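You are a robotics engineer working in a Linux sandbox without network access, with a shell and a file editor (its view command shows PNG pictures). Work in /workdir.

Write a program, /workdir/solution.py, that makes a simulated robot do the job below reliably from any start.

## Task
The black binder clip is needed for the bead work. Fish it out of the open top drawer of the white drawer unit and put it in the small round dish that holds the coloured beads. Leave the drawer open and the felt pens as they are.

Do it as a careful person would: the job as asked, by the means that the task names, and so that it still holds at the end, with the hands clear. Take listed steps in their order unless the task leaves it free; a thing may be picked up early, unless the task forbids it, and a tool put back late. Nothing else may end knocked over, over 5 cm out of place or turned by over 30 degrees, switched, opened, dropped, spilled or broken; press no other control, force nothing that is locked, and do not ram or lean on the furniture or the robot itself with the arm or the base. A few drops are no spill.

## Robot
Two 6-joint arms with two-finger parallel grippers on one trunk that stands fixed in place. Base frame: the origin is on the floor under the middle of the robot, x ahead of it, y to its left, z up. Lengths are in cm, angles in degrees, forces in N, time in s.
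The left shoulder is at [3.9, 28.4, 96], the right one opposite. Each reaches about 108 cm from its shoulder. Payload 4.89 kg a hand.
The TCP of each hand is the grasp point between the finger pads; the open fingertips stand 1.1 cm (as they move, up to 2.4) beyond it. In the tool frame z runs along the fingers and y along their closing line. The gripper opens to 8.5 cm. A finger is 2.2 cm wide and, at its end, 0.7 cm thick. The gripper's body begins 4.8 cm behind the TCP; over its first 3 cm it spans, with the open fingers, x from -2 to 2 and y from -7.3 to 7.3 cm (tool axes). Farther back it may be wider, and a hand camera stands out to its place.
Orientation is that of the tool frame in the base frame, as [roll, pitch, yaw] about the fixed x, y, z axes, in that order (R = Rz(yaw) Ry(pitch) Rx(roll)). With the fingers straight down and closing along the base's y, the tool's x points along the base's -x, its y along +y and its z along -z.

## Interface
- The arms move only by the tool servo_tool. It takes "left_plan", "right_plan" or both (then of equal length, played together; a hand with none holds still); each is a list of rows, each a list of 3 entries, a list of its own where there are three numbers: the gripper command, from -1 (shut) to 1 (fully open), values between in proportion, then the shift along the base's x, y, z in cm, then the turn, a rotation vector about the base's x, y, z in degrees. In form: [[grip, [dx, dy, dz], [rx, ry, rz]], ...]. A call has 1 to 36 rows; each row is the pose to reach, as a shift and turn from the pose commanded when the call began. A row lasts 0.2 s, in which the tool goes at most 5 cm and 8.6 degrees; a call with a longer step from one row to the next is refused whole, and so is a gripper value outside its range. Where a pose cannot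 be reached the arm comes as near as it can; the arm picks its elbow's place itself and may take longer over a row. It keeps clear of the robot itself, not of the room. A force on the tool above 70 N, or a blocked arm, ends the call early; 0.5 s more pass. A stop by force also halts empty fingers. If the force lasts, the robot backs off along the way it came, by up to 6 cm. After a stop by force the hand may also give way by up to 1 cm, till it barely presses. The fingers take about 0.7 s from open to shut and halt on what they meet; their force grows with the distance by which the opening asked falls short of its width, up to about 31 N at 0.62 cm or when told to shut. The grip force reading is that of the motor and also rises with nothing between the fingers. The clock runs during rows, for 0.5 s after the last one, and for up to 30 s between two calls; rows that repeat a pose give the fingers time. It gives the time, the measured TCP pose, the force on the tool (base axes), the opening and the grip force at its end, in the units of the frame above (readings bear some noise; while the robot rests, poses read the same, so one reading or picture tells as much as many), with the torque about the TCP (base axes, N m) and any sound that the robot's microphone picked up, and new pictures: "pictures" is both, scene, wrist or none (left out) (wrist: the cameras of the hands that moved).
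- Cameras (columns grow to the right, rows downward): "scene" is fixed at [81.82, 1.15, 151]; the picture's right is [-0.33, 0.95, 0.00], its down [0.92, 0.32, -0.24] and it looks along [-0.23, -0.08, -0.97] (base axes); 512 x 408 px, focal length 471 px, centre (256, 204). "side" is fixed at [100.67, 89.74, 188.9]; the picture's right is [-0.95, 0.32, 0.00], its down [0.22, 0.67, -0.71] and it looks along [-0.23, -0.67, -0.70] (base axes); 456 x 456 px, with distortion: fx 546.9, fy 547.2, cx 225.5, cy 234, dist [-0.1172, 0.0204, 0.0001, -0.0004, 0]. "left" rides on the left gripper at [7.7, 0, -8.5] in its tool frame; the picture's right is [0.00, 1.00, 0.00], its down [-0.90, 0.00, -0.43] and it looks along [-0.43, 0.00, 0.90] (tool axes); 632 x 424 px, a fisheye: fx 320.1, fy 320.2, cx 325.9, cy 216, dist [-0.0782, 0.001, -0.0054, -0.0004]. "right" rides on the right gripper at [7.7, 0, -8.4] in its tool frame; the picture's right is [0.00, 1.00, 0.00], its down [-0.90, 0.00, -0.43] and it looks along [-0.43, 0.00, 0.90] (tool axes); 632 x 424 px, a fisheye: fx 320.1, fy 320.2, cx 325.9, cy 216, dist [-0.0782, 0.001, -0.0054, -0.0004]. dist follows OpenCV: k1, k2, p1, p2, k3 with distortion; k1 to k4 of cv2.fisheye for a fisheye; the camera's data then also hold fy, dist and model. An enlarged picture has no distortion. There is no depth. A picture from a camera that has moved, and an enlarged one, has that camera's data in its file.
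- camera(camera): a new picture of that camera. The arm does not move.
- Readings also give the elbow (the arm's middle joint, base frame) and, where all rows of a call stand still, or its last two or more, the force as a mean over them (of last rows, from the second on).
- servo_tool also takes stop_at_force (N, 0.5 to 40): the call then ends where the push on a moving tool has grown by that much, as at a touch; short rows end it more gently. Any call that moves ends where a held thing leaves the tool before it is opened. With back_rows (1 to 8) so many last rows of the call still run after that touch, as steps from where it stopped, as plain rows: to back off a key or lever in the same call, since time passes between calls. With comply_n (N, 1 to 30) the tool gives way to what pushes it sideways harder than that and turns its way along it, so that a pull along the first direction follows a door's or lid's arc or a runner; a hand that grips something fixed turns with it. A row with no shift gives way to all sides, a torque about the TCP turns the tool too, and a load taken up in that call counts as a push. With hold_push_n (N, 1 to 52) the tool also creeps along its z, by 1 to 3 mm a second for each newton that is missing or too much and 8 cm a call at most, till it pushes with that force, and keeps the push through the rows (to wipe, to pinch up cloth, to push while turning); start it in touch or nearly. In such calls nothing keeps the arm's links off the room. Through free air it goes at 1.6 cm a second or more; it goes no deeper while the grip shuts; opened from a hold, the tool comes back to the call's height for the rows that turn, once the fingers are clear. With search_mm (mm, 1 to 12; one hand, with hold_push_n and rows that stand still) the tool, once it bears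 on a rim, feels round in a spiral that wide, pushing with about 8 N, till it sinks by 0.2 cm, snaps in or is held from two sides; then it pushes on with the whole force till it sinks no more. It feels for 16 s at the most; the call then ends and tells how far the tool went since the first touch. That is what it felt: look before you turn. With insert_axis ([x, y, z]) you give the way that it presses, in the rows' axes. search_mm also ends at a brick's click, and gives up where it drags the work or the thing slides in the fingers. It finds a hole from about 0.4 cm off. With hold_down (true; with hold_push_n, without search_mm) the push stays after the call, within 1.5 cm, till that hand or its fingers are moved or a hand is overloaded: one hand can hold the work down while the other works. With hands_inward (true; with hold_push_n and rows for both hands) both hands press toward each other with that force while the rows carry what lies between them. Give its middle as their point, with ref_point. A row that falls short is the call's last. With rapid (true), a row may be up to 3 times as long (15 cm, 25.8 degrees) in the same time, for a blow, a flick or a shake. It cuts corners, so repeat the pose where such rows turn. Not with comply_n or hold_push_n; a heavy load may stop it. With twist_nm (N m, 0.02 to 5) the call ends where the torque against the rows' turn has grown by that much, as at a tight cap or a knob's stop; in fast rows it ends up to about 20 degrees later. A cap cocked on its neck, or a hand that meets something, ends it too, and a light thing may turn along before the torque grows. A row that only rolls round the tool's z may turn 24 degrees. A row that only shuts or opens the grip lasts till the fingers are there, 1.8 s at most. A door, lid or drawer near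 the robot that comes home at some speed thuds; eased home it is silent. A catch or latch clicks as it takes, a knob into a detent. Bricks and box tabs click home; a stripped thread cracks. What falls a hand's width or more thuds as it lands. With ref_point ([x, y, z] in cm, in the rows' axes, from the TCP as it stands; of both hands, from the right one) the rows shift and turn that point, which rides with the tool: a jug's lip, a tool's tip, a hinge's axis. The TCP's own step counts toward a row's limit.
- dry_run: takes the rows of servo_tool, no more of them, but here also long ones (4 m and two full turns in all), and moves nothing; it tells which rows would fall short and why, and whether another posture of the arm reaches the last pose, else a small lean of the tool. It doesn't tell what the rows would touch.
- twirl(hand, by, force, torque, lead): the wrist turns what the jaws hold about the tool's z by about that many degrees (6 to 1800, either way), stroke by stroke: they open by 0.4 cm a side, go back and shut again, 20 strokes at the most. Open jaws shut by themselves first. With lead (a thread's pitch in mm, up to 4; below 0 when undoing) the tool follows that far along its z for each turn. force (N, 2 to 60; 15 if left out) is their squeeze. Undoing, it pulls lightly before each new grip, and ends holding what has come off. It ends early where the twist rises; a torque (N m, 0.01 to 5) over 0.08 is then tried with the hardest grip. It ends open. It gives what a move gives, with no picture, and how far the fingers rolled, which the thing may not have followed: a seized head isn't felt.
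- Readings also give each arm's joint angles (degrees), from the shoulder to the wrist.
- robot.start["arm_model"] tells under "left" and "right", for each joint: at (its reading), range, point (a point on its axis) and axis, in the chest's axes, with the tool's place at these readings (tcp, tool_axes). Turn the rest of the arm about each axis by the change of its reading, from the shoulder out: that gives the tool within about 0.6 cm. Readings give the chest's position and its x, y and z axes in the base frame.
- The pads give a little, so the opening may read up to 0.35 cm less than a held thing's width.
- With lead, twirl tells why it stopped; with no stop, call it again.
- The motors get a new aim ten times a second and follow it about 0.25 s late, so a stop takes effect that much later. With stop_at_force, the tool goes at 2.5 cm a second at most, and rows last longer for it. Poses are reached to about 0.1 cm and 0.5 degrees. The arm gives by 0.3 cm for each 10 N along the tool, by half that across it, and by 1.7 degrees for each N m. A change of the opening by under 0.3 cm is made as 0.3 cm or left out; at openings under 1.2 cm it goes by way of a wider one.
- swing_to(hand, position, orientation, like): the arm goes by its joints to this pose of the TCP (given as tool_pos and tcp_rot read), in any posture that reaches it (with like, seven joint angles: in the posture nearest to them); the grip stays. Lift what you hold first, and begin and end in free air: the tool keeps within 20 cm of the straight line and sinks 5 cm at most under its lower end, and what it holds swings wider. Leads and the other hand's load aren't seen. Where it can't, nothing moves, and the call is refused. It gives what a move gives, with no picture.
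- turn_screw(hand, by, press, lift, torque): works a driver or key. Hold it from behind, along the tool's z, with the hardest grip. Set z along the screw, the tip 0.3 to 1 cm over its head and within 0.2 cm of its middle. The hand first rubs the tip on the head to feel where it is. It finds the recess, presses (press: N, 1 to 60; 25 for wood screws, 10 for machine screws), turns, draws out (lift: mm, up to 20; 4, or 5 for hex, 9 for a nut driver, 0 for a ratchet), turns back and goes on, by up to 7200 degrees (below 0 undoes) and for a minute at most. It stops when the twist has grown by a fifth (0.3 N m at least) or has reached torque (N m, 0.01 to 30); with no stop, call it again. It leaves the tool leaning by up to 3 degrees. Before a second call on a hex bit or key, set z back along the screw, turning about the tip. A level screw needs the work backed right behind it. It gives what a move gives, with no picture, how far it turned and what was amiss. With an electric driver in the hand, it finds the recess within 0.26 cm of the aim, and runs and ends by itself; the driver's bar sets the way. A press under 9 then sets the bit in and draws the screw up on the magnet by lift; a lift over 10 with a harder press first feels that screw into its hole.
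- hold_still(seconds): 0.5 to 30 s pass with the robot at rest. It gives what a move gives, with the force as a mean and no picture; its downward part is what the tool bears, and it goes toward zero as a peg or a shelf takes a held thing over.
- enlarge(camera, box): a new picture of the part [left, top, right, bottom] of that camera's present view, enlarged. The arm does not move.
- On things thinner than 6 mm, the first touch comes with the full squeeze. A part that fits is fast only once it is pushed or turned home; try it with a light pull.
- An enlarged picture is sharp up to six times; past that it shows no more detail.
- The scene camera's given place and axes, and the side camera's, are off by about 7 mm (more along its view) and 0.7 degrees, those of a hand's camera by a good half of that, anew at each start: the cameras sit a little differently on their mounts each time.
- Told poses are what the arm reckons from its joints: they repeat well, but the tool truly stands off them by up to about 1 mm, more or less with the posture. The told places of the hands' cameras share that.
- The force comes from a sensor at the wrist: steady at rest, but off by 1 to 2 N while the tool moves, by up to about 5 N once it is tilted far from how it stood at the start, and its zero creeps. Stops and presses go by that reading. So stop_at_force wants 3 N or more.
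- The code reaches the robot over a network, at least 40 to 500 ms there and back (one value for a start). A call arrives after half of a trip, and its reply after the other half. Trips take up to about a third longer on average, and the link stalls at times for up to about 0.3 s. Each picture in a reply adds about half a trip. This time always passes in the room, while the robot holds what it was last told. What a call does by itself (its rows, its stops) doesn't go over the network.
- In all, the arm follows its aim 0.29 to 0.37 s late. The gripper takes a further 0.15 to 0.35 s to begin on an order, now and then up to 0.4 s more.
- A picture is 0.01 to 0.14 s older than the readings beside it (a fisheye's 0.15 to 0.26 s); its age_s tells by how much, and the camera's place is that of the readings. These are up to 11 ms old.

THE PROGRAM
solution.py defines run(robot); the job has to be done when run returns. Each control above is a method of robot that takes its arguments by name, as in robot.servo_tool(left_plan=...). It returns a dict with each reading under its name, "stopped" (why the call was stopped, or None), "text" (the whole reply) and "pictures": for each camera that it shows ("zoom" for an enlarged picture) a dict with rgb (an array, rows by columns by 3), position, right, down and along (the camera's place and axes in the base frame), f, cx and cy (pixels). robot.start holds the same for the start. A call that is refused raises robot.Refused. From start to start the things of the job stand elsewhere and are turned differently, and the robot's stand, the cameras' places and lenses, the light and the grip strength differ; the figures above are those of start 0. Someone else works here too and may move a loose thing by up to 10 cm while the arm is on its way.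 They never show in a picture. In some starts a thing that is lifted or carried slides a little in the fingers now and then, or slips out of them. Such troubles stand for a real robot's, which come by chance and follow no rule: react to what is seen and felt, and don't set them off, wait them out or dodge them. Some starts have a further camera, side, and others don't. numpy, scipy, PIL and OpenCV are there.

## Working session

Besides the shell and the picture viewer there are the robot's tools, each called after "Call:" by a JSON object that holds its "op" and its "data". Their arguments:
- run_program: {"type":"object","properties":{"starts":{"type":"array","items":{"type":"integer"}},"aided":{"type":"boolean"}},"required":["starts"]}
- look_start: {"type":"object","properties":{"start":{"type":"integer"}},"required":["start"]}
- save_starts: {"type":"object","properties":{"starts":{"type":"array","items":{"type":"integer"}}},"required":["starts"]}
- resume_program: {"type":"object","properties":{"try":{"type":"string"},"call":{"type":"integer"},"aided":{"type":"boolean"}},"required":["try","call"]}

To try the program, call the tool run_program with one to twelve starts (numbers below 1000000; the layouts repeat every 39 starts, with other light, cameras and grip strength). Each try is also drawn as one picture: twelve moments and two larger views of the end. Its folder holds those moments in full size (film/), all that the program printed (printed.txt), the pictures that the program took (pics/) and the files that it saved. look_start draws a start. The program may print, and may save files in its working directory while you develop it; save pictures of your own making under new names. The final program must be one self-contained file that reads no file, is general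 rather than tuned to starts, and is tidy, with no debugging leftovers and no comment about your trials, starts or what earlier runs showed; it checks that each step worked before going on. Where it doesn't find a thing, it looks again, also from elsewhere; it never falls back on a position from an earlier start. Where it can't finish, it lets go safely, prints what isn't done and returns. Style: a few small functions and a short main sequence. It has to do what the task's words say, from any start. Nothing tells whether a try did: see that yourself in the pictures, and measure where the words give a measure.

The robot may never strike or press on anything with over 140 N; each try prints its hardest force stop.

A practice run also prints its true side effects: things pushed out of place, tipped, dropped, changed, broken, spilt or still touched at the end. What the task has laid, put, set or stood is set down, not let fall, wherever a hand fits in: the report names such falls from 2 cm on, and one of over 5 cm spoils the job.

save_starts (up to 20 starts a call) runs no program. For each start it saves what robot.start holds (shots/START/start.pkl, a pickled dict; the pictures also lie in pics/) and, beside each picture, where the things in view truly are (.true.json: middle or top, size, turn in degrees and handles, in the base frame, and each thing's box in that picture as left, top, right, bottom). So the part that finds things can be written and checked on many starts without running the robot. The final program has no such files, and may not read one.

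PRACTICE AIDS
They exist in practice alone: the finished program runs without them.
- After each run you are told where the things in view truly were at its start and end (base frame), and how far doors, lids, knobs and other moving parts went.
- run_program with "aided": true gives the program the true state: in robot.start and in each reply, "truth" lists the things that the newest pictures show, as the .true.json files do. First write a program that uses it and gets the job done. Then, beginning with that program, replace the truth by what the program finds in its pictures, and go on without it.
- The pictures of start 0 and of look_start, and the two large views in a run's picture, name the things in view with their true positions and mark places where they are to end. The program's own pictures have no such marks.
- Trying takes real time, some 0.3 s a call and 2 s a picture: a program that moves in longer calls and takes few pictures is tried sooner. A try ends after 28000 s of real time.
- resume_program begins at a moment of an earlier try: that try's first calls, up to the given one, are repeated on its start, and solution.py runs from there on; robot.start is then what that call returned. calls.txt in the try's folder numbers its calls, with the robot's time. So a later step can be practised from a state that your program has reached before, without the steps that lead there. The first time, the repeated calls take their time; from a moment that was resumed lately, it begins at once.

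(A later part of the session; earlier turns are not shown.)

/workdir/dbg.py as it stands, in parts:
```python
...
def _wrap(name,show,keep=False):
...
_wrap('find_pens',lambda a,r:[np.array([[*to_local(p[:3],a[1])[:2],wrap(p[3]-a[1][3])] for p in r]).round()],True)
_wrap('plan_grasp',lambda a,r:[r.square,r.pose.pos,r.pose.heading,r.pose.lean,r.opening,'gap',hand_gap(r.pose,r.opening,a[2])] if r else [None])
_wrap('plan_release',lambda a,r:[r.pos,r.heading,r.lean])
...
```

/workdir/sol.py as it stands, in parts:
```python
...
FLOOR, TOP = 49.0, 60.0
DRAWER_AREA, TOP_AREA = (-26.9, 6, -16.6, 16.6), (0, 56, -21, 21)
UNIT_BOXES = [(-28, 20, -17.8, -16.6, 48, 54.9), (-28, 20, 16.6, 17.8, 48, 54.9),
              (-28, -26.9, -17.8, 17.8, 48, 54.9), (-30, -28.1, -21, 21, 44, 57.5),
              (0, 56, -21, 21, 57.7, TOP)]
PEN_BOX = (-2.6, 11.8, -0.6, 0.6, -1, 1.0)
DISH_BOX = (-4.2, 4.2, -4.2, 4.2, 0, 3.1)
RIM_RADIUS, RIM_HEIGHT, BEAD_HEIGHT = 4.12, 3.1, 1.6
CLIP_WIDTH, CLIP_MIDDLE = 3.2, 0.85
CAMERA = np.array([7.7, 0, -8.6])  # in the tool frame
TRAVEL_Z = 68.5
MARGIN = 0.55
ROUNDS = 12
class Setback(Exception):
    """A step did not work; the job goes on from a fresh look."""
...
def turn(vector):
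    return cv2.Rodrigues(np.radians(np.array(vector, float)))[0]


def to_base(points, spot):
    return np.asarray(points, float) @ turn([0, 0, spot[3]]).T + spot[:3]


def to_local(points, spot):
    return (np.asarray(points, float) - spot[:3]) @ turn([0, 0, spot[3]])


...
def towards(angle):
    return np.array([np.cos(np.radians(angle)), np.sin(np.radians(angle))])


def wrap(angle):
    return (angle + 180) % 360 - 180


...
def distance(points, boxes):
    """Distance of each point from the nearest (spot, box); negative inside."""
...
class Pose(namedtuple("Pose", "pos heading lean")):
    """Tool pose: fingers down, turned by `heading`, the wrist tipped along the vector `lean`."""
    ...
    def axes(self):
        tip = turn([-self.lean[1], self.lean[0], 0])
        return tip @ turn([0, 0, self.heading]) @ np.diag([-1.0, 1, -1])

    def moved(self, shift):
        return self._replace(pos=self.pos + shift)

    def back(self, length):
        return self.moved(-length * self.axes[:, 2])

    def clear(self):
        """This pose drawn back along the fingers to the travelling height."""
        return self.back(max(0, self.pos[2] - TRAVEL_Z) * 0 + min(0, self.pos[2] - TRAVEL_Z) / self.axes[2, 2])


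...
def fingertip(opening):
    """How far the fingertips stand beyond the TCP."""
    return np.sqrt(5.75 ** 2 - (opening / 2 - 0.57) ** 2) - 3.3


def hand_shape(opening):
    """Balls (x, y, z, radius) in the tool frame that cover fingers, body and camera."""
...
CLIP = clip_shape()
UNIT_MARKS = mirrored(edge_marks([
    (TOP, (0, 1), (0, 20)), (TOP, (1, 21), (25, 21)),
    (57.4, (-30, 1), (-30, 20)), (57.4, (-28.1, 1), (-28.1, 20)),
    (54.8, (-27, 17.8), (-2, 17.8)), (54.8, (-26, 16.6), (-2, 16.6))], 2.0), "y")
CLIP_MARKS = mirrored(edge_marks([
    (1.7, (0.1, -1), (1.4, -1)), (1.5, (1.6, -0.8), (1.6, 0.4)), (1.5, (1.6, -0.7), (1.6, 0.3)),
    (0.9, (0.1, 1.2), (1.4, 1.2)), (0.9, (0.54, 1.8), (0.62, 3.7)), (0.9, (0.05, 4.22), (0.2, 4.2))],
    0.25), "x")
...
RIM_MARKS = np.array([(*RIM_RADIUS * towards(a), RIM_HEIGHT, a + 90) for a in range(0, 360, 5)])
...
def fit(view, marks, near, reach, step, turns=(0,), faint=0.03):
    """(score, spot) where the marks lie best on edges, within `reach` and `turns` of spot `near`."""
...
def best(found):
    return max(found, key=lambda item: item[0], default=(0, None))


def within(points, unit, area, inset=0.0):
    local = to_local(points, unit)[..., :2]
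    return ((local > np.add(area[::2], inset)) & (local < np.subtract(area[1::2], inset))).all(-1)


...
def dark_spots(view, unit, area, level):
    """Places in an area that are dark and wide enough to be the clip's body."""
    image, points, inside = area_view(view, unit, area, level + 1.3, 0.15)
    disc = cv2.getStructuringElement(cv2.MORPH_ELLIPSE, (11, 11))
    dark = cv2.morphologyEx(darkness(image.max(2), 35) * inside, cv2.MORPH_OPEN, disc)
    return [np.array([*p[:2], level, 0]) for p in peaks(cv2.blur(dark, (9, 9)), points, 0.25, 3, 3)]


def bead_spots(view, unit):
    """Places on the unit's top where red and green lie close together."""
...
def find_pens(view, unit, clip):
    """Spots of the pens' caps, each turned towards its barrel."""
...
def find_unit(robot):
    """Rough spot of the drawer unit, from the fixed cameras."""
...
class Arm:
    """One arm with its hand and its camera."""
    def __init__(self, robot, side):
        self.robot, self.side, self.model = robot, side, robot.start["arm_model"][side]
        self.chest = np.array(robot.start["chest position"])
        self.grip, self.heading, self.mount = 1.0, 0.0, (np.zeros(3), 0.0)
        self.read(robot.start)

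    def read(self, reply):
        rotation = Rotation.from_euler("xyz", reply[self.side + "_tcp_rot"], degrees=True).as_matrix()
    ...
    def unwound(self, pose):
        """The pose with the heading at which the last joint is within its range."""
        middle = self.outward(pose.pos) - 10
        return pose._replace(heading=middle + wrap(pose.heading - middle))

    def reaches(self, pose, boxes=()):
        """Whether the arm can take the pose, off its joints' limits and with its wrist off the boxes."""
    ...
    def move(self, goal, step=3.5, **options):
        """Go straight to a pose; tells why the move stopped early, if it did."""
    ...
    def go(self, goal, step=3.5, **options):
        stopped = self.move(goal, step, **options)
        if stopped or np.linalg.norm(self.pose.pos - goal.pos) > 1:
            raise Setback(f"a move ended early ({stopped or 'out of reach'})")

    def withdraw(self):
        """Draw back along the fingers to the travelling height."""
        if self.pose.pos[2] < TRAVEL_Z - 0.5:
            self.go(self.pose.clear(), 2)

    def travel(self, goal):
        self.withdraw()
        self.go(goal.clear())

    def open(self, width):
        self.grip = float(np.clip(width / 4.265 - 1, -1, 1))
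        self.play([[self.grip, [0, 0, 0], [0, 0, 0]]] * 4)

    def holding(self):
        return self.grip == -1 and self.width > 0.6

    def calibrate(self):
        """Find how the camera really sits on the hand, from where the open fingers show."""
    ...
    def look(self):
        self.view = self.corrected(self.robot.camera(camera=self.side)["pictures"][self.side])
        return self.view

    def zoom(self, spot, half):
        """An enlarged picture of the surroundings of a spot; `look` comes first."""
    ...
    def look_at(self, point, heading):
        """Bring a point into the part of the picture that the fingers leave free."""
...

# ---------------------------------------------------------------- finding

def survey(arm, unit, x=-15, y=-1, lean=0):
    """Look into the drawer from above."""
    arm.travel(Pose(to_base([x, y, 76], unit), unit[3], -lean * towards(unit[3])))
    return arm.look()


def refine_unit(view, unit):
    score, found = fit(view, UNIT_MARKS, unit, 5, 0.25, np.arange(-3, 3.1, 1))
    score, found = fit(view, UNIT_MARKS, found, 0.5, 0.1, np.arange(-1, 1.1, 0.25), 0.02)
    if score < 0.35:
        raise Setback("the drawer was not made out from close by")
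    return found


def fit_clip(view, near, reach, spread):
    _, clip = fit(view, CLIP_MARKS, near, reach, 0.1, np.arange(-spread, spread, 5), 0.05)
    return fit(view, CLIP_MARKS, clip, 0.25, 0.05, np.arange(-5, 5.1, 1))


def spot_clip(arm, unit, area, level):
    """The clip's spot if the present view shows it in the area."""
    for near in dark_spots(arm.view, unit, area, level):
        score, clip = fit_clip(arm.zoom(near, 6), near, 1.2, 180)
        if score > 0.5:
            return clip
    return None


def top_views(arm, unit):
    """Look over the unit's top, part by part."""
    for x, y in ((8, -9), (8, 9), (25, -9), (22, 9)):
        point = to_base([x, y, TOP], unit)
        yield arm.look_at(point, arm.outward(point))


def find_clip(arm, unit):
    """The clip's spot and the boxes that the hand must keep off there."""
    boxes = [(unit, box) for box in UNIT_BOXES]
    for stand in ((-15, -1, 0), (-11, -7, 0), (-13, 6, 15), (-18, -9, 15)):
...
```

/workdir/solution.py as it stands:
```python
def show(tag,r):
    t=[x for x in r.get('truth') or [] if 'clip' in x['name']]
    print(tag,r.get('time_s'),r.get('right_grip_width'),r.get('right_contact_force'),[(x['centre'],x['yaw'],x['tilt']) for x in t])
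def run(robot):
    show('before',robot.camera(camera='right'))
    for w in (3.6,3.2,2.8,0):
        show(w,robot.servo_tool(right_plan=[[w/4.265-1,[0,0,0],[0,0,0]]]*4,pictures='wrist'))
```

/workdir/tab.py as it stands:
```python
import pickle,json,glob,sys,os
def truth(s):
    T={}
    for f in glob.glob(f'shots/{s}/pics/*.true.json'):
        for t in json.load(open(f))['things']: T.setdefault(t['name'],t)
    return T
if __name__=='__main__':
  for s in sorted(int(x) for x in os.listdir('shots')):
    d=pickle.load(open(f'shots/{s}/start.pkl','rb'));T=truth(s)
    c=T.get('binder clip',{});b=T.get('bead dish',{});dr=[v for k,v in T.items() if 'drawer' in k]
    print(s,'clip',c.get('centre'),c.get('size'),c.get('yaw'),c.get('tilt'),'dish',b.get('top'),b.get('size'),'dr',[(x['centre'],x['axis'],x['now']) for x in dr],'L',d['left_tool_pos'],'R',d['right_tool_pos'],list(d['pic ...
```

View /workdir/m.png

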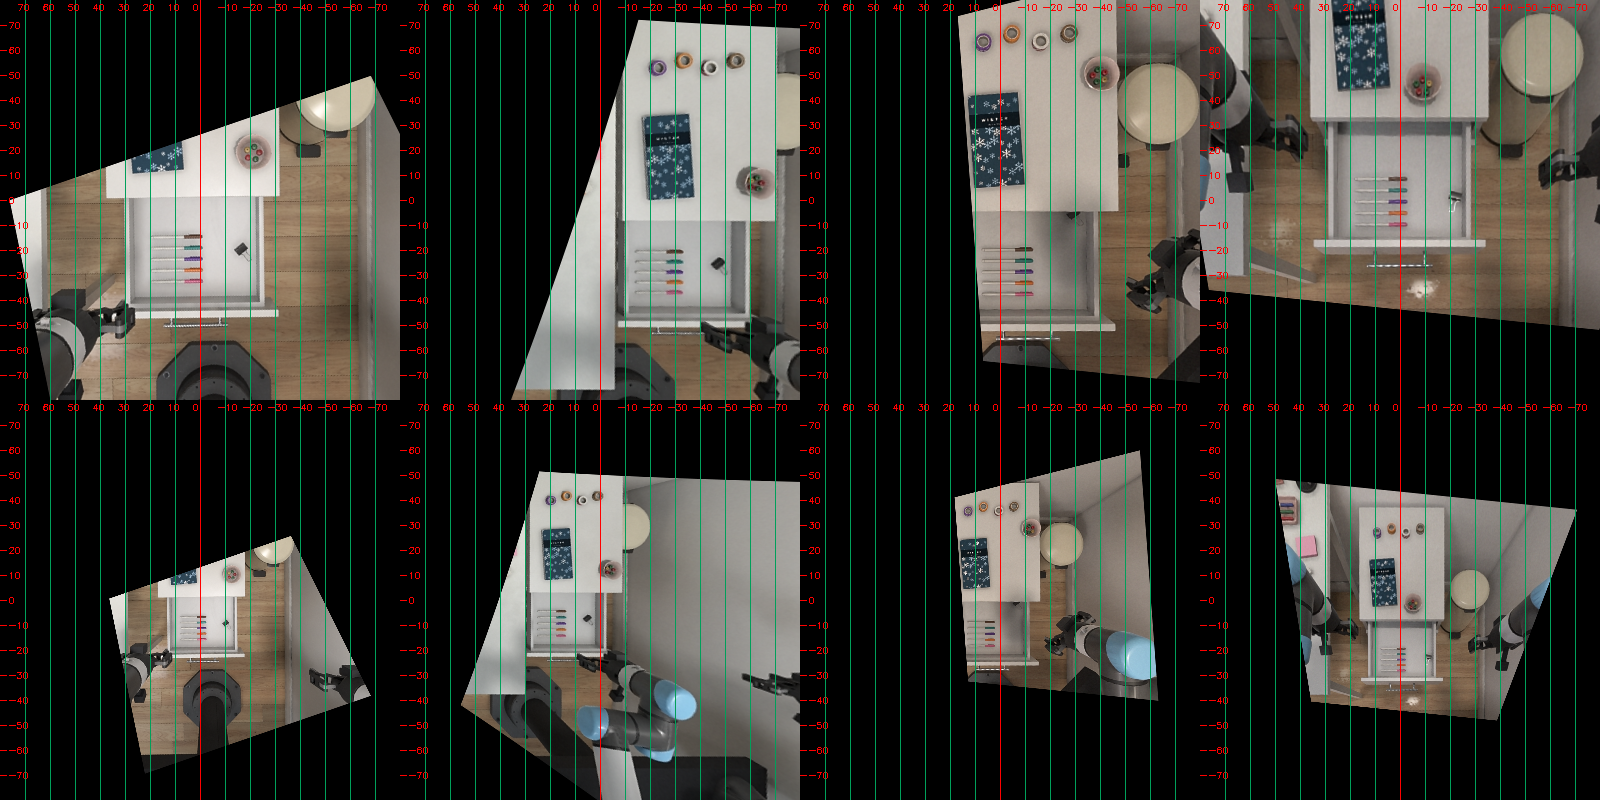

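```bash
cd /workdir && cp sol.py sol_v1.py && python3 - <<'E'
s=open('sol.py').read()
s=s.replace("""              (0, 56, -21, 21, 57.7, TOP)]
""","""              (0, 56, -21, 21, 57.7, TOP)]
ROOM_BOXES = [(-40, 100, 29, 100, 0, 76), (-100, 100, -100, -64, 0, 200)]  # desk and wall
""")
s=s.replace("CLIP_WIDTH, CLIP_MIDDLE = 3.2, 0.85","CLIP_WIDTH, CLIP_HEIGHT = 3.2, 1.7")
s=s.replace("return self.back(max(0, self.pos[2] - TRAVEL_Z) * 0 + min(0, self.pos[2] - TRAVEL_Z) / self.axes[2, 2])","return self.back(min(0, self.pos[2] - TRAVEL_Z) / self.axes[2, 2])")
s=s.replace("""    def holding(self):
        return self.grip == -1 and self.width > 0.6
""","""    def holding(self):
        return self.grasp is not None and self.grip == -1 and self.width > 0.6
""")
s=s.replace("""        self.read(robot.start)

    def read""","""        self.view = self.grasp = None
        self.read(robot.start)

    def read""")
head=s[:s.index("# ---------------------------------------------------------------- finding")]
tail='''# ---------------------------------------------------------------- finding

def survey(arm, unit, x=-15, y=-1, lean=0):
    """Look into the drawer from above."""
    arm.travel(Pose(to_base([x, y, 76], unit), unit[3], -lean * towards(unit[3])))
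    return arm.look()


def refine_unit(view, unit):
    _, unit = fit(view, UNIT_MARKS, unit, 5, 0.25, np.arange(-3, 3.1, 1))
    score, unit = fit(view, UNIT_MARKS, unit, 0.5, 0.1, np.arange(-1, 1.1, 0.25), 0.02)
    if score < 0.35:
        raise Setback("the drawer was not made out from close by")
    return unit


def fit_clip(view, near, reach, spread):
    _, clip = fit(view, CLIP_MARKS, near, reach, 0.1, np.arange(-spread, spread, 5), 0.05)
    return fit(view, CLIP_MARKS, clip, 0.25, 0.05, np.arange(-5, 5.1, 1))


def spot_clip(arm, unit, dish, area, level):
    """The clip's spot if the present view shows it in the area, outside the dish."""
    for near in dark_spots(arm.view, unit, area, level):
        if np.linalg.norm(near[:3] - dish[:3]) > RIM_RADIUS:
            score, clip = fit_clip(arm.zoom(near, 6), near, 1.2, 180)
            if score > 0.5:
                return clip
    return None


def top_views(arm, unit):
    """Look over the unit's top, part by part."""
    for x, y in ((8, -9), (8, 9), (25, -9), (22, 9)):
        point = to_base([x, y, TOP], unit)
        yield arm.look_at(point, arm.outward(point))


def find_clip(arm, unit, dish):
    """The clip's spot and the boxes that the hand must keep off there."""
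    boxes = [(dish, DISH_BOX)] + [(unit, box) for box in ROOM_BOXES + UNIT_BOXES]
    for stand in ((-15, -1, 0), (-11, -7, 0), (-13, 6, 15), (-18, -9, 15)):
        view = survey(arm, unit, *stand)
        clip = spot_clip(arm, unit, dish, DRAWER_AREA, FLOOR)
        if clip is not None:
            return clip, boxes + [(pen, PEN_BOX) for pen in find_pens(view, unit, clip)]
    for _ in top_views(arm, unit):
        clip = spot_clip(arm, unit, dish, TOP_AREA, TOP)
        if clip is not None:
            return clip, boxes[:-1]
    raise Setback("the clip was not found")


def fit_rim(view, near, reach):
    _, dish = fit(view, RIM_MARKS, near, reach, 0.1, faint=0.02)
    return fit(view, RIM_MARKS, dish, 0.2, 0.05, faint=0.012)


def dish_views(arm, unit, last):
    """Views of where the dish was last, of where the scene camera shows beads, then of all the top."""
    if last is not None:
        yield arm.look_at(last[:3], arm.pose.heading)
    for near in bead_spots(arm.robot.camera(camera="scene")["pictures"]["scene"], unit):
        yield arm.look_at(near[:3], arm.outward(near))
    yield from top_views(arm, unit)


def find_dish(arm, unit, last):
    """The spot of the dish, known by its beads and its rim."""
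    for view in dish_views(arm, unit, last):
        for near in bead_spots(view, unit):
            score, dish = fit_rim(arm.zoom(near, 6.5), near, 2.5)
            if score > 0.35:
                return dish
    raise Setback("the dish was not found")


def clip_cover(view, dish):
    return 1


def clip_lies_in(arm, dish):
    return clip_cover(arm.zoom(dish, 6), dish) > 0.5


# ---------------------------------------------------------------- planning

Grasp = namedtuple("Grasp", "pose clip")
LOOK_BACK = 6
GRASP_OPENING, RELEASE_OPENING = CLIP_WIDTH + 1.2, CLIP_WIDTH + 0.7


def hand_gap(pose, opening, boxes, backs=(0, 1, 2, 3.5, 5, 7, 10, 14)):
    """Least distance between the hand and the boxes while it comes in along its fingers."""
    balls = hand_shape(opening)
    points = (balls[:, :3] - np.outer(backs, [0, 0, 1])[:, None]) @ pose.axes.T + pose.pos
    return (distance(points, boxes) - balls[:, 3]).min()


def choose(arm, clip, options, opening, boxes):
    """The cheapest pose of (cost, pose) options that has room, is in reach and keeps the clip in sight."""
    found = []
    for cost, pose in options:
        if hand_gap(pose, opening, boxes, (0,)) > MARGIN:
            gap = hand_gap(pose, opening, boxes)
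            eye = pose.back(LOOK_BACK).pos + pose.axes @ CAMERA
            sight = np.linspace(clip[:3] + [0, 0, CLIP_HEIGHT], eye, 25)[4:]
            if gap > MARGIN and distance(sight, boxes).min() > 0.8:
                swing = abs(arm.unwound(pose).heading - arm.outward(clip)) / 300
                found.append((cost + 3 * max(0, 1.4 - gap) + swing, pose))
    for _, pose in sorted(found, key=lambda item: item[0]):
        if arm.reaches(pose, boxes) and arm.reaches(pose.clear(), boxes):
            return pose
    return None


def tipped(point, heading, pitch, roll):
    return Pose(point, heading, pitch * towards(heading) + roll * towards(heading + 90))


def fingertip_corners(pose, opening):
    """Corners of the fingertips, from the TCP along the base's axes."""
    half = opening / 2 + 0.7
    return np.array(list(product((-1.1, 1.1), (-half, half), [fingertip(opening)]))) @ pose.axes.T


def plan_grasp(arm, clip, boxes):
    """The pose that takes the clip's body by its two ends, the fingertips just off the floor, or None."""
    options = []
    for flip, pitch, roll, slide in product((90, -90), (0, -10, 10, -18, 18, -26, 26), (0, -4, 4), (0, -0.4, 0.4)):
        pose = tipped(to_base([0, slide, CLIP_HEIGHT / 2], clip), clip[3] + flip, pitch, roll)
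        lowest = pose.pos[2] + fingertip_corners(pose, CLIP_WIDTH)[:, 2].min()
        pose = pose.back((lowest - clip[2] - 0.35) / pose.axes[2, 2])
        options.append(((pitch / 25) ** 2 + (roll / 6) ** 2 + abs(slide), pose))
    return choose(arm, clip, options, GRASP_OPENING, boxes)


def plan_press(arm, clip, boxes):
    """The pose that sets the shut fingertips on top of the clip's body."""
    options = []
    leans = [(lean, 0) for lean in range(-56, 57, 8)] + [(0, lean) for lean in range(-40, 41, 8) if lean]
    for heading, (pitch, roll) in product(range(0, 360, 15), leans):
        pose = tipped(to_base([0, -0.2, CLIP_HEIGHT], clip), heading, pitch, roll)
        corners = fingertip_corners(pose, 0)
        lowest = corners[corners[:, 2] < corners[:, 2].min() + 0.01].mean(0)
        options.append(((pitch / 30) ** 2 + (roll / 24) ** 2, pose.moved(-lowest)))
    pose = choose(arm, clip, options, 0, boxes)
    if pose is None:
        raise Setback("the hand does not get at the clip")
    return pose


def plan_drag(arm, unit, clip, pose, boxes):
    """The level shift that draws the pressed clip to a roomy place close by."""
    area = DRAWER_AREA if clip[2] < TOP else TOP_AREA
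    shifts = [np.array([x, y, 0.0]) for x, y in product(range(-12, 13), repeat=2) if np.hypot(x, y) > 1.5]
    points, parts = to_base(CLIP, clip), np.linspace(0.1, 1, 10)
    least = min(distance(points, boxes).min(), 0.5) - 0.1

    def room(shift):
        column = clip[:3] + shift + np.outer([0.5, 5, 9.5], [0, 0, 1])
        return min((distance(column, boxes) - [0, 2.5, 3.5]).min(), 4.5) - 0.2 * np.linalg.norm(shift)

    for shift in sorted((s for s in shifts if within(clip[:3] + s, unit, area, 4)), key=room, reverse=True):
        if (all(distance(points + shift * part, boxes).min() > least for part in parts)
                and all(hand_gap(pose.moved(shift * part), 0, boxes, (0,)) > MARGIN for part in parts)
                and hand_gap(pose.moved(shift), 0, boxes) > MARGIN and arm.reaches(pose.moved(shift), boxes)):
            return shift
    raise Setback("there is no room to draw the clip out")


def dish_surface(radius):
    """Height over the unit's top of what lies at that distance from the dish's middle."""
    wall = np.clip(0.4 + (radius - 2.55) * 2.16, BEAD_HEIGHT, RIM_HEIGHT + 0.1)
    return np.where(radius < RIM_RADIUS + 0.6, wall, 1.2)


def plan_release(arm, dish):
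    """The pose that brings the held clip lowest onto the beads, with the fingers inside the rim."""
    taken, clip = arm.grasp

    def held(points):
        return (to_base(points, clip) - taken.pos) @ taken.axes

    balls = np.vstack([hand_shape(RELEASE_OPENING), np.c_[held(CLIP), np.zeros(len(CLIP))]])
    outward, found = arm.outward(dish), []
    for heading, extra in product(outward + np.arange(-160, 150, 10), range(0, 50, 5)):
        lean = turn([0, 0, heading - taken.heading])[:2, :2] @ taken.lean - extra * towards(outward)
        pose, options = Pose(dish[:3], heading, lean), []
        for along in np.arange(0.2, 1.7, 0.2):
            middle = pose.axes @ held([0, along, CLIP_HEIGHT / 2])
            points = balls[:, :3] @ pose.axes.T - middle
            height = (dish_surface(np.hypot(*points[:, :2].T)) - points[:, 2] + balls[:, 3]).max() + 0.1
            options.append((-height, pose.moved([0, 0, height] - middle)))
        depth, pose = best(options)
        found.append((extra / 20 - depth + abs(heading - arm.pose.heading) / 600, pose))
    for _, pose in sorted(found, key=lambda item: item[0]):
        if np.linalg.norm(pose.lean) < 50 and arm.reaches(pose) and arm.reaches(pose.back(4)):
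            return pose
    raise Setback("the dish is out of reach")


# ---------------------------------------------------------------- doing

def approach(arm, clip, pose, opening):
    """Bring the hand near its pose and look again; gives the clip's spot and the corrected pose."""
    arm.open(opening)
    arm.travel(pose)
    arm.go(pose.back(LOOK_BACK), 2.5)
    arm.look()
    score, seen = fit_clip(arm.zoom(clip, 5.5), clip, 1.5, 25)
    if score < 0.4 or np.linalg.norm(seen[:2] - clip[:2]) > 0.9 or abs(seen[3] - clip[3]) > 9:
        raise Setback("the clip is no longer where it was seen")
    pose = pose.moved(seen[:3] - clip[:3])
    arm.go(pose.back(4), 1.5)
    return seen, pose


def take(arm, clip, pose):
    """Close on the clip and lift it."""
    clip, pose = approach(arm, clip, pose, GRASP_OPENING)
    arm.move(pose, 0.5, stop_at_force=5)
    if np.linalg.norm(arm.pose.pos - pose.pos) > 0.7:
        raise Setback("the fingers met something on the way down")
    arm.open(0)
    if abs(arm.width - CLIP_WIDTH) > 0.5:
        arm.open(GRASP_OPENING)
        raise Setback("the fingers did not close on the clip's body")
    arm.grasp = Grasp(arm.pose, clip)
    arm.withdraw()


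def draw_out(arm, unit, clip, boxes):
    """Slide the clip into the open under a light press of the shut fingertips."""
    pose = plan_press(arm, clip, boxes)
    shift = plan_drag(arm, unit, clip, pose, boxes)
    clip, pose = approach(arm, clip, pose, 0)
    if not arm.move(pose.back(-0.6), 0.3, stop_at_force=3) or np.linalg.norm(arm.pose.pos - pose.pos) > 1:
        raise Setback("the fingertips did not land on the clip")
    arm.move(arm.pose.moved(shift), 0.5, hold_push_n=3, insert_axis=[0, 0, -1])
    arm.go(arm.pose.back(2), 0.7)


def fetch(arm, unit, dish):
    """Pick up the clip, first drawing it into the open if the fingers do not fit round it."""
    for _ in range(3):
        clip, boxes = find_clip(arm, unit, dish)
        pose = plan_grasp(arm, clip, boxes)
        if pose is not None:
            return take(arm, clip, pose)
        draw_out(arm, unit, clip, boxes)
    raise Setback("the clip still lies too tight")


def set_down(arm, pose):
    """Lower the held clip gently to a pose and let go of it there."""
    arm.move(pose, 0.4, stop_at_force=4)
    arm.open(RELEASE_OPENING)
    arm.go(arm.pose.back(3), 0.7)


def lay_in(arm, dish):
    """Lay the held clip on the beads."""
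    pose = plan_release(arm, dish)
    arm.travel(pose)
    arm.go(pose.back(3.5), 1.5)
    arm.look()
    score, seen = fit_rim(arm.zoom(dish, 5.5), dish, 1.2)
    if score < 0.2 or np.linalg.norm(seen[:2] - dish[:2]) > 0.9:
        raise Setback("the dish is no longer where it was seen")
    pose = pose.moved(seen[:3] - dish[:3])
    arm.go(pose.back(2.5), 1)
    set_down(arm, pose)


def prepare(robot, arm):
    """Find the unit, move the idle arm aside and set the hand camera right."""
    unit = find_unit(robot)
    Arm(robot, "left").go(Pose(to_base([-32, 42, 98], unit), 0, np.zeros(2)))
    survey(arm, unit)
    arm.calibrate()
    return refine_unit(arm.look(), unit)


def run(robot):
    arm = Arm(robot, "right")
    unit, dish = prepare(robot, arm), None
    for _ in range(ROUNDS):
        try:
            dish = find_dish(arm, unit, dish)
            if not arm.holding():
                if arm.grasp and clip_lies_in(arm, dish):
                    return
                fetch(arm, unit, dish)
            lay_in(arm, dish)
        except Setback as why:
            print(f"Trying again: {why}.")
'''
open('sol.py','w').write(head+tail)
d=open('dbg.py').read()
d=d.replace("""_wrap('plan_grasp',lambda a,r:[r.square,r.pose.pos,r.pose.heading,r.pose.lean,r.opening,'gap',hand_gap(r.pose,r.opening,a[2])] if r else [None])""",
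"""def _p(r,o,b): return [r.pos,'h',r.heading,'p',r.lean@towards(r.heading),'r',r.lean@towards(r.heading+90),'gap',hand_gap(r,o,b)] if r else [None]
_wrap('plan_grasp',lambda a,r:_p(r,GRASP_OPENING,a[2]))
_wrap('plan_press',lambda a,r:_p(r,0,a[2]))""")
open('dbg.py','w').write(d)
E
cat > t7.py <<'E'
import sol,pickle,time,numpy as np
from sol import *
from tab import truth
from dist import unit as tu
class R: pass
def tunit(s):
    o,y,Rm=tu(s)
    if s%39==5: o=np.array([85.,5])
    return np.array([*(o+Rm@[.35,0]),0,y])
def tclip(c): return np.array([*to_base([0,-1.62,0],np.array([*c['centre'],c['yaw']]))[:2],c['centre'][2]-.9,c['yaw']])
def desc(arm,p,o,boxes): h=p.heading; return 'h %d p %.0f r %.0f gap %.1f'%(arm.unwound(p).heading,p.lean@towards(h),p.lean@towards(h+90),hand_gap(p,o,boxes))
def trial(s,clip=None):
    r=R(); r.start=pickle.load(open(f'shots/{s}/start.pkl','rb')); arm=Arm(r,'right'); T=truth(s); u=tunit(s)
    clip=tclip(T['binder clip']) if clip is None else np.array([*to_base(clip[:3],u),u[3]+clip[3]])
    dish=np.array([*T['bead dish']['top'][:2],60,0])
    boxes=[(dish,DISH_BOX)]+[(u,b) for b in ROOM_BOXES+UNIT_BOXES]+[(np.array([*to_base([-22.5+3*i,.5,49],u),u[3]+90]),PEN_BOX) for i in range(5)]
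    t=time.time(); out='%s %d'%(to_local(clip[:3],u)[:2].round(),wrap(clip[3]-u[3]))
    if distance(to_base(CLIP,clip),boxes).min()<-0.3: return None
    for k in range(3):
      try:
        g=plan_grasp(arm,clip,boxes)
        if g:
            out+=' [G %s]'%desc(arm,g,GRASP_OPENING,boxes)
            arm.pose=arm.unwound(g); arm.grasp=Grasp(arm.pose,clip); p=plan_release(arm,dish)
            P=((to_base(CLIP,clip)-g.pos)@g.axes)@p.axes.T+p.pos; n=p.axes@g.axes.T@[0,0,1]
            out+=' rel h %d lean %.0f low %.2f incl %.0f'%(p.heading,np.linalg.norm(p.lean),P[:,2].min(),np.degrees(np.arccos(min(1,n[2])))); break
        p=plan_press(arm,clip,boxes); out+=' [P %s]'%desc(arm,p,0,boxes)
        sh=plan_drag(arm,u,clip,p,boxes); clip[:3]+=sh; out+=' ->%s'%to_local(clip[:3],u)[:2].round()
      except Setback as e: out+=' FAIL %s'%e; break
    else: out+=' FAIL tight'
    return '%d %s %.0fs'%(s,out,time.time()-t)
if __name__=='__main__':
  from multiprocessing import Pool
  for l in Pool().imap(trial,range(39)): print(l)
E
nproc; OMP_NUM_THREADS=1 python3 t7.py
```

```text
2
0 [-14. -12.] 129 [G h 39 p 26 r 4 gap 1.5] rel h 111 lean 26 low 62.16 incl 0 1s
1 [-4. -0.] 165 [P h 0 p -8 r -0 gap 1.4] ->[-8. -7.] [G h 75 p -10 r 4 gap 1.8] rel h 57 lean 21 low 61.82 incl 10 2s
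2 [-13.  -9.] 87 [G h -3 p 0 r 0 gap 2.1] rel h -7 lean 0 low 61.79 incl 0 1s
3 [ -1. -13.] 127 [P h -59 p -40 r -0 gap 0.9] ->[-8. -9.] [G h -8 p 0 r 0 gap 2.0] rel h -4 lean 0 low 61.79 incl 0 2s
4 [-26.  -9.] -90 [G h 0 p 18 r 0 gap 0.7] rel h -38 lean 18 low 61.70 incl 0 1s
5 [ -9. -12.] -143 [G h -53 p -18 r -0 gap 1.5] rel h -39 lean 18 low 61.73 incl 0 1s
6 [-15.  -6.] 125 [G h 34 p 0 r 0 gap 0.7] rel h 36 lean 0 low 61.70 incl 0 1s
7 [-22. -12.] -49 [G h 40 p 18 r 0 gap 1.4] rel h 113 lean 18 low 61.70 incl 0 1s
8 [ -5. -10.] -22 [P h 15 p 0 r 0 gap 1.8] ->[-8. -9.] [G h 68 p -10 r -0 gap 1.5] rel h 64 lean 10 low 61.73 incl 0 2s
9 [-7. -8.] -158 [G h 112 p 10 r 4 gap 1.4] rel h 111 lean 11 low 61.73 incl 0 1s
10 [-4. -4.] -116 [G h -26 p -10 r -0 gap 1.5] rel h -22 lean 10 low 61.73 incl 0 1s
11 [-13. -11.] -147 [G h -57 p 0 r 0 gap 1.7] rel h -57 lean 0 low 61.79 incl 0 1s
12 [-7.  7.] -156 [P h 30 p 0 r 0 gap 2.0] ->[-7.  5.] [P h 30 p 0 r 0 gap 2.0] ->[-7.  3.] [P h 30 p 0 r 0 gap 2.0] ->[-7.  1.] FAIL tight 5s
13 [-21. -11.] -28 [G h 61 p 18 r -4 gap 1.3] rel h 81 lean 18 low 61.70 incl 0 1s
14 [-15. -15.] 76 [P h 0 p 0 r 24 gap 0.6] ->[-15. -10.] [G h -13 p 0 r 0 gap 1.3] rel h -12 lean 0 low 61.79 incl 0 1s
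15 [-9. -9.] 99 [G h 9 p 0 r 0 gap 2.2] rel h 7 lean 0 low 61.79 incl 0 1s
16 [-14. -14.] -85 [P h -89 p 8 r 0 gap 1.4] ->[-14. -10.] [G h 5 p 10 r -0 gap 1.5] rel h -48 lean 10 low 61.70 incl 0 2s
17 [-22.  -7.] -73 [G h 16 p 0 r 0 gap 1.4] rel h 13 lean 0 low 61.79 incl 0 1s
18 [-20.  -8.] -63 [G h 27 p 10 r 0 gap 2.7] rel h 165 lean 19 low 61.81 incl 10 1s
19 [-6. -5.] 100 [G h 10 p 0 r 0 gap 1.9] rel h -87 lean 0 low 61.79 incl 0 1s
20 [ -6. -11.] 103 [G h 13 p -0 r 4 gap 0.8] rel h 17 lean 4 low 61.77 incl 0 1s
21 [-3.  6.] 63 [G h -27 p -18 r -0 gap 1.8] rel h -28 lean 18 low 61.70 incl 0 1s
22 [ -9. -14.] 36 [P h 0 p 0 r 24 gap 0.7] ->[-9. -9.] [G h -54 p 0 r 0 gap 2.8] rel h -55 lean 0 low 61.79 incl 0 2s
23 [-3.  8.] 48 [G h 137 p 26 r 4 gap 1.2] rel h 139 lean 26 low 61.70 incl 0 1s
24 [-24. -10.] -63 [G h 27 p 18 r 0 gap 0.7] rel h 104 lean 18 low 61.70 incl 0 1s
25 [-22. -12.] -133 [P h 45 p 0 r 0 gap 1.4] ->[-20.  -9.] [G h -43 p 0 r 0 gap 1.4] rel h 23 lean 5 low 61.70 incl 5 3s
26 [-22.  -8.] -59 [G h 31 p 10 r -0 gap 1.4] rel h 35 lean 10 low 61.70 incl 0 1s
27 [-22.  -7.] -147 [G h -56 p 26 r 4 gap 1.3] rel h -56 lean 26 low 61.70 incl 0 1s
28 [-10. -11.] 13 [G h 103 p 0 r 0 gap 3.1] rel h 22 lean 10 low 61.70 incl 10 1s
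29 [-11. -10.] 50 [G h -40 p 0 r 0 gap 1.8] rel h -40 lean 0 low 61.79 incl 0 1s
30 [-4.  4.] -124 [G h -34 p -18 r 0 gap 1.7] rel h -34 lean 18 low 61.73 incl 0 1s
31 [-2. -1.] 104 [G h 13 p -18 r 0 gap 1.6] rel h 14 lean 18 low 61.70 incl 0 1s
32 [-10.  -7.] 102 [G h 11 p 0 r 0 gap 1.6] rel h 12 lean 0 low 61.79 incl 0 1s
33 [-3. -7.] -43 [P h 0 p -16 r -0 gap 1.6] ->[-9. -8.] [G h 47 p 0 r 0 gap 2.8] rel h 22 lean 10 low 61.70 incl 10 3s
34 [ -8. -12.] 117 [P h 0 p 0 r 0 gap 1.4] ->[-9. -9.] [G h 27 p 0 r 0 gap 1.7] rel h -122 lean 0 low 61.79 incl 0 3s
35 [-12. -10.] -153 [G h 117 p 0 r 0 gap 3.2] rel h 135 lean 0 low 61.79 incl 0 1s
36 [-14.  -8.] 24 [G h 113 p 0 r 0 gap 3.7] rel h 98 lean 5 low 61.79 incl 5 1s
37 [-20. -10.] -163 [G h 107 p -18 r -0 gap 1.4] rel h 111 lean 18 low 61.70 incl 0 1s
38 [-17. -10.] -102 [G h 168 p 18 r -4 gap 1.4] rel h 159 lean 18 low 61.73 incl 0 1s
```

```bash
cd /workdir && python3 - <<'E'
s=open('sol.py').read()
a=s.index("def plan_grasp("); b=s.index("def plan_press(")
s=s[:a]+'''def grasp_options(clip, pitches=(0, -10, 10, -18, 18, -26, 26), rolls=(0, -4, 4), slides=(0, -0.4, 0.4)):
    """(cost, pose) of grasps that take the clip's body by its two ends, the fingertips just off the floor."""
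    for flip, pitch, roll, slide in product((90, -90), pitches, rolls, slides):
        pose = tipped(to_base([0, slide, CLIP_HEIGHT / 2], clip), clip[3] + flip, pitch, roll)
        lowest = pose.pos[2] + fingertip_corners(pose, CLIP_WIDTH)[:, 2].min()
        pose = pose.back((lowest - clip[2] - 0.35) / pose.axes[2, 2])
        yield (pitch / 25) ** 2 + (roll / 6) ** 2 + abs(slide), pose


def plan_grasp(arm, clip, boxes):
    return choose(arm, clip, grasp_options(clip), GRASP_OPENING, boxes)


'''+s[b:]
a=s.index("def plan_drag("); b=s.index("def dish_surface(")
s=s[:a]+'''def plan_drag(arm, unit, clip, pose, boxes):
    """The level shift that draws the pressed clip to a place close by where it is easy to grasp."""
    area = DRAWER_AREA if clip[2] < TOP else TOP_AREA
    shifts = [np.array([x, y, 0]) for x, y in product(np.arange(-15, 16, 1.5), repeat=2) if x or y]
    grasps = [grasp for _, grasp in grasp_options(clip, (-12, 12), (0,), (0,))]
    points, parts = to_base(CLIP, clip), np.linspace(0.1, 1, 10)
    least = min(distance(points, boxes).min(), 0.5) - 0.1

    def ease(shift):
        gap = max(hand_gap(grasp.moved(shift), GRASP_OPENING, boxes, (0, 4)) for grasp in grasps)
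        return min(gap, 2.5) - 0.15 * np.linalg.norm(shift)

    for shift in sorted((s for s in shifts if within(clip[:3] + s, unit, area, 4)), key=ease, reverse=True):
        if (all(distance(points + shift * part, boxes).min() > least for part in parts)
                and all(hand_gap(pose.moved(shift * part), 0, boxes, (0,)) > MARGIN for part in parts)
                and hand_gap(pose.moved(shift), 0, boxes) > MARGIN and arm.reaches(pose.moved(shift), boxes)):
            return shift
    raise Setback("there is no room to draw the clip out")


'''+s[b:]
open('sol.py','w').write(s)
E
OMP_NUM_THREADS=1 python3 t7.py | grep "P h"; cat sol.py dbg.py > solution.py
```

```text
1 [-4. -0.] 165 [P h 0 p -8 r -0 gap 1.4] ->[-10.  -6.] [G h 75 p 0 r 0 gap 2.5] rel h 57 lean 20 low 61.98 incl 20 4s
3 [ -1. -13.] 127 [P h -59 p -40 r -0 gap 0.9] ->[-6. -7.] [G h -7 p -10 r -0 gap 2.0] rel h -4 lean 10 low 61.70 incl 0 2s
8 [ -5. -10.] -22 [P h 15 p 0 r 0 gap 1.8] ->[-9. -9.] [G h 68 p 0 r 0 gap 2.4] rel h 64 lean 0 low 61.79 incl 0 3s
12 [-7.  7.] -156 [P h 30 p 0 r 0 gap 2.0] ->[-7.  6.] [P h 30 p 0 r 0 gap 2.0] ->[-8. -6.] [G h 114 p 10 r -0 gap 1.9] rel h 112 lean 10 low 61.73 incl 0 6s
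14 [-15. -15.] 76 [P h 0 p 0 r 24 gap 0.6] ->[-15.  -9.] [G h -13 p 0 r 0 gap 2.2] rel h -12 lean 0 low 61.79 incl 0 3s
16 [-14. -14.] -85 [P h -89 p 8 r 0 gap 1.4] ->[-15.  -8.] [G h 5 p 0 r 0 gap 2.5] rel h 1 lean 0 low 61.79 incl 0 3s
22 [ -9. -14.] 36 [P h 0 p 0 r 24 gap 0.7] ->[ -9. -10.] [G h -54 p 0 r 0 gap 2.3] rel h -55 lean 0 low 61.79 incl 0 2s
25 [-22. -12.] -133 [P h 45 p 0 r 0 gap 1.4] ->[-20.  -8.] [G h 137 p 0 r 0 gap 1.8] rel h 23 lean 10 low 62.04 incl 10 3s
33 [-3. -7.] -43 [P h 0 p -16 r -0 gap 1.6] ->[-10.  -9.] [G h 47 p 0 r 0 gap 3.0] rel h 22 lean 10 low 61.70 incl 10 3s
34 [ -8. -12.] 117 [P h 0 p 0 r 0 gap 1.4] ->[-8. -8.] [G h 26 p 0 r 0 gap 3.0] rel h -122 lean 0 low 61.79 incl 0 4s
```

Call:
{"op": "run_program", "data": {"starts": [3,14,12], "aided": true}}

```text
start 3: the program ran to its end; ended at 188 s after 154 calls; force stops 0; side effects: none; picture: runs/007_start3/film.png
truly, at the start (base frame, cm): binder clip middle [45.7, -58.1, 49.9], turned 82.0 degrees; bead dish top [68.9, -84.6, 60.4], turned 40.0 degrees; top drawer unit drawer middle [50.1, -43.0, 50.3], slid to 30.0 (shut 0.0, open 45.5); eraser middle [91.2, -29.0, 75.6], turned -105.0 degrees; brown felt pen cap middle [49.8, -42.0, 49.5], turned 145.0 degrees
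truly, at the end (base frame, cm): binder clip middle [45.7, -58.1, 49.9], turned 82.0 degrees; bead dish top [68.9, -84.6, 60.4], turned 40.0 degrees; top drawer unit drawer middle [50.1, -43.0, 50.3], slid to 30.0 (shut 0.0, open 45.5); brown felt pen cap middle [49.8, -42.0, 49.5], turned 145.0 degrees; teal felt pen cap middle [47.7, -39.9, 49.5], turned 145.0 degrees; purple felt pen cap middle [45.5, -37.8, 49.5], turned 145.0 degrees; orange felt pen cap middle [43.4, -35.6, 49.5], turned 145.0 degrees; brown felt pen middle [53.1, -38.6, 49.5], turned 147.0 degrees; teal felt pen middle [51.0, -36.4, 49.5], turned 147.0 degrees; pink felt pen cap middle [41.3, -33.5, 49.5], turned 145.0 degrees; purple felt pen middle [48.9, -34.3, 49.5], turned 147.0 degrees; orange felt pen middle [46.7, -32.2, 49.5], turned 147.0 degrees; pink felt pen middle [44.6, -30.1, 49.5], turned 147.0 degrees; cover of the winter sticker book middle [75.7, -55.8, 61.0], turned to -0.0 degrees (shut 0.0, open 183.0); winter sticker book middle [75.7, -55.8, 60.5], turned -131.0 degrees
truly, parts that move: top drawer unit drawer slides from 0 (shut) to 455 (open) mm: 300 at the start, 300 to 300 on the way, 300 at the end; cover of the winter sticker book turns from 0 (shut) to 183 (open) degrees: -0 at the start, -0 to -0 on the way, -0 at the end; middle drawer unit drawer slides from 0 (shut) to 455 (open) mm: 0 at the start, 0 to 0 on the way, 0 at the end; pedal bin lid turns from 0 (shut) to 94 (open) degrees: -0 at the start, -0 to -0 on the way, -0 at the end
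Trying again: the clip is no longer where it was seen.
Trying again: the hand does not get at the clip.
Trying again: the hand does not get at the clip.
Trying again: the hand does not get at the clip.
Trying again: the hand does not get at the clip.
Trying again: the hand does not get at the clip.
Trying again: the hand does not get at the clip.
Trying again: the hand does not get at the clip.
Trying again: the hand does not get at the clip.
Trying again: the hand does not get at the clip.
Trying again: the hand does not get at the clip.
Trying again: the hand does not get at the clip.

start 14: the program ran to its end; ended at 77 s after 53 calls; force stops 0; side effects: none; picture: runs/007_start14/film.png
truly, at the start (base frame, cm): binder clip middle [63.7, -9.2, 49.9], turned 76.0 degrees; bead dish top [87.0, -0.4, 60.4], turned 145.0 degrees; eraser middle [90.0, 44.0, 75.6], turned -60.0 degrees; orange felt pen middle [60.8, 10.3, 49.5], turned -168.0 degrees; pink felt pen middle [57.8, 10.3, 49.5], turned -168.0 degrees; purple felt pen middle [63.8, 10.3, 49.5], turned -168.0 degrees; teal felt pen middle [66.8, 10.3, 49.5], turned -168.0 degrees; brown felt pen middle [69.8, 10.3, 49.5], turned -168.0 degrees; orange felt pen cap middle [60.9, 5.5, 49.5], turned -170.0 degrees; pink felt pen cap middle [57.9, 5.5, 49.5], turned -170.0 degrees; purple felt pen cap middle [63.9, 5.5, 49.5], turned -170.0 degrees; teal felt pen cap middle [66.9, 5.5, 49.5], turned -170.0 degrees; top drawer unit drawer middle [70.8, 5.0, 50.3], slid to 30.0 (shut 0.0, open 45.5); brown felt pen cap middle [69.9, 5.5, 49.5], turned -170.0 degrees; wooden bead middle [85.7, 0.5, 61.0], turned 145.0 degrees; wooden bead middle [85.8, -1.4, 61.0], turned 145.0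 degrees
truly, at the end (base frame, cm): binder clip middle [86.9, -0.6, 62.3], turned 76.0 degrees; bead dish top [87.0, -0.4, 60.4], turned 145.0 degrees; bead dish middle [87.0, -0.4, 61.6], turned 145.0 degrees; wooden bead middle [88.6, -0.4, 61.1], turned 144.0 degrees; wooden bead middle [87.5, -1.9, 61.0], turned 145.0 degrees; wooden bead middle [87.4, 1.1, 61.0], turned 145.0 degrees; wooden bead middle [85.7, -1.4, 61.0], turned 145.0 degrees; wooden bead middle [85.7, 0.5, 61.0], turned 145.0 degrees; cover of the winter sticker book middle [98.0, 14.0, 61.0], turned to -0.0 degrees (shut 0.0, open 183.0); winter sticker book middle [98.0, 14.0, 60.5], turned -86.0 degrees; top drawer unit drawer middle [70.8, 5.0, 50.3], slid to 30.0 (shut 0.0, open 45.5); brown felt pen cap middle [69.9, 5.5, 49.5], turned -170.0 degrees; brown felt pen middle [69.8, 10.3, 49.5], turned -168.0 degrees; teal felt pen cap middle [66.9, 5.5, 49.5], turned -170.0 degrees; teal felt pen middle [66.8, 10.3, 49.5], turned -168.0 degrees; purple felt pen cap middle [63.9, 5.5, 49.5], turned -170.0 degrees
truly, parts that move: top drawer unit drawer slides from 0 (shut) to 455 (open) mm: 300 at the start, 300 to 300 on the way, 300 at the end; cover of the winter sticker book turns from 0 (shut) to 183 (open) degrees: -0 at the start, -0 to -0 on the way, -0 at the end

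start 12: the program ran to its end; ended at 135 s after 71 calls; force stops 0; side effects: none; picture: runs/007_start12/film.png
truly, at the start (base frame, cm): binder clip middle [74.4, 10.7, 49.9], turned -156.0 degrees; bead dish top [87.9, -7.4, 60.4], turned -65.0 degrees; eraser middle [90.0, 44.0, 75.6], turned -60.0 degrees; planner cover middle [95.0, 58.4, 76.6], turned to -0.0 degrees (shut 0.0, open 178.0); sticky notes middle [101.0, 43.0, 75.5], turned -82.0 degrees; disc-bound planner middle [95.0, 59.3, 76.0], turned -90.0 degrees; scrap of backing paper middle [76.0, 72.0, 75.1], its own corners [[74.4, 74.5, 75.2], [73.1, 72.7, 75.2], [77.6, 69.5, 75.3], [78.9, 71.3, 75.3]], 100% lying open; scrap of backing paper middle [73.5, 76.5, 75.1], its own corners [[71.5, 78.1, 75.2], [72.4, 74.2, 75.2], [75.5, 74.9, 75.1], [74.7, 78.8, 75.1]], 100% lying open
truly, at the end (base frame, cm): binder clip middle [76.3, 4.4, 51.6], turned -91.0 degrees; bead dish top [87.9, -7.4, 60.4], turned -65.0 degrees; bead dish middle [87.9, -7.4, 61.6], turned -65.0 degrees; wooden bead middle [88.2, -5.9, 61.0], turned -65.0 degrees; wooden bead middle [86.5, -6.7, 61.0], turned -65.0 degrees; wooden bead middle [89.4, -7.2, 61.0], turned -65.0 degrees; wooden bead middle [86.8, -8.5, 61.0], turned -65.0 degrees; wooden bead middle [88.5, -8.8, 61.0], turned -65.0 degrees; cover of the winter sticker book middle [98.0, 14.0, 61.0], turned to -0.0 degrees (shut 0.0, open 183.0); winter sticker book middle [98.0, 14.0, 60.5], turned -86.0 degrees; top drawer unit drawer middle [70.8, 5.0, 50.3], slid to 30.0 (shut 0.0, open 45.5); brown felt pen cap middle [69.9, 5.5, 49.5], turned -170.0 degrees; teal felt pen cap middle [66.9, 5.5, 49.5], turned -170.0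 degrees; brown felt pen middle [69.8, 10.3, 49.5], turned -168.0 degrees; purple felt pen cap middle [63.9, 5.5, 49.5], turned -170.0 degrees; teal felt pen middle [66.8, 10.3, 49.5], turned -168.0 degrees
truly, parts that move: planner cover turns from 0 (shut) to 178 (open) degrees: -0 at the start, -0 to -0 on the way, -0 at the end; top drawer unit drawer slides from 0 (shut) to 455 (open) mm: 300 at the start, 300 to 300 on the way, 300 at the end; cover of the winter sticker book turns from 0 (shut) to 183 (open) degrees: -0 at the start, -0 to -0 on the way, -0 at the end
Trying again: the clip still lies too tight.
Trying again: a move ended early (stopped in row 5 (right hand): the held thing left the tool; the commanded pose is now the measured one).
```

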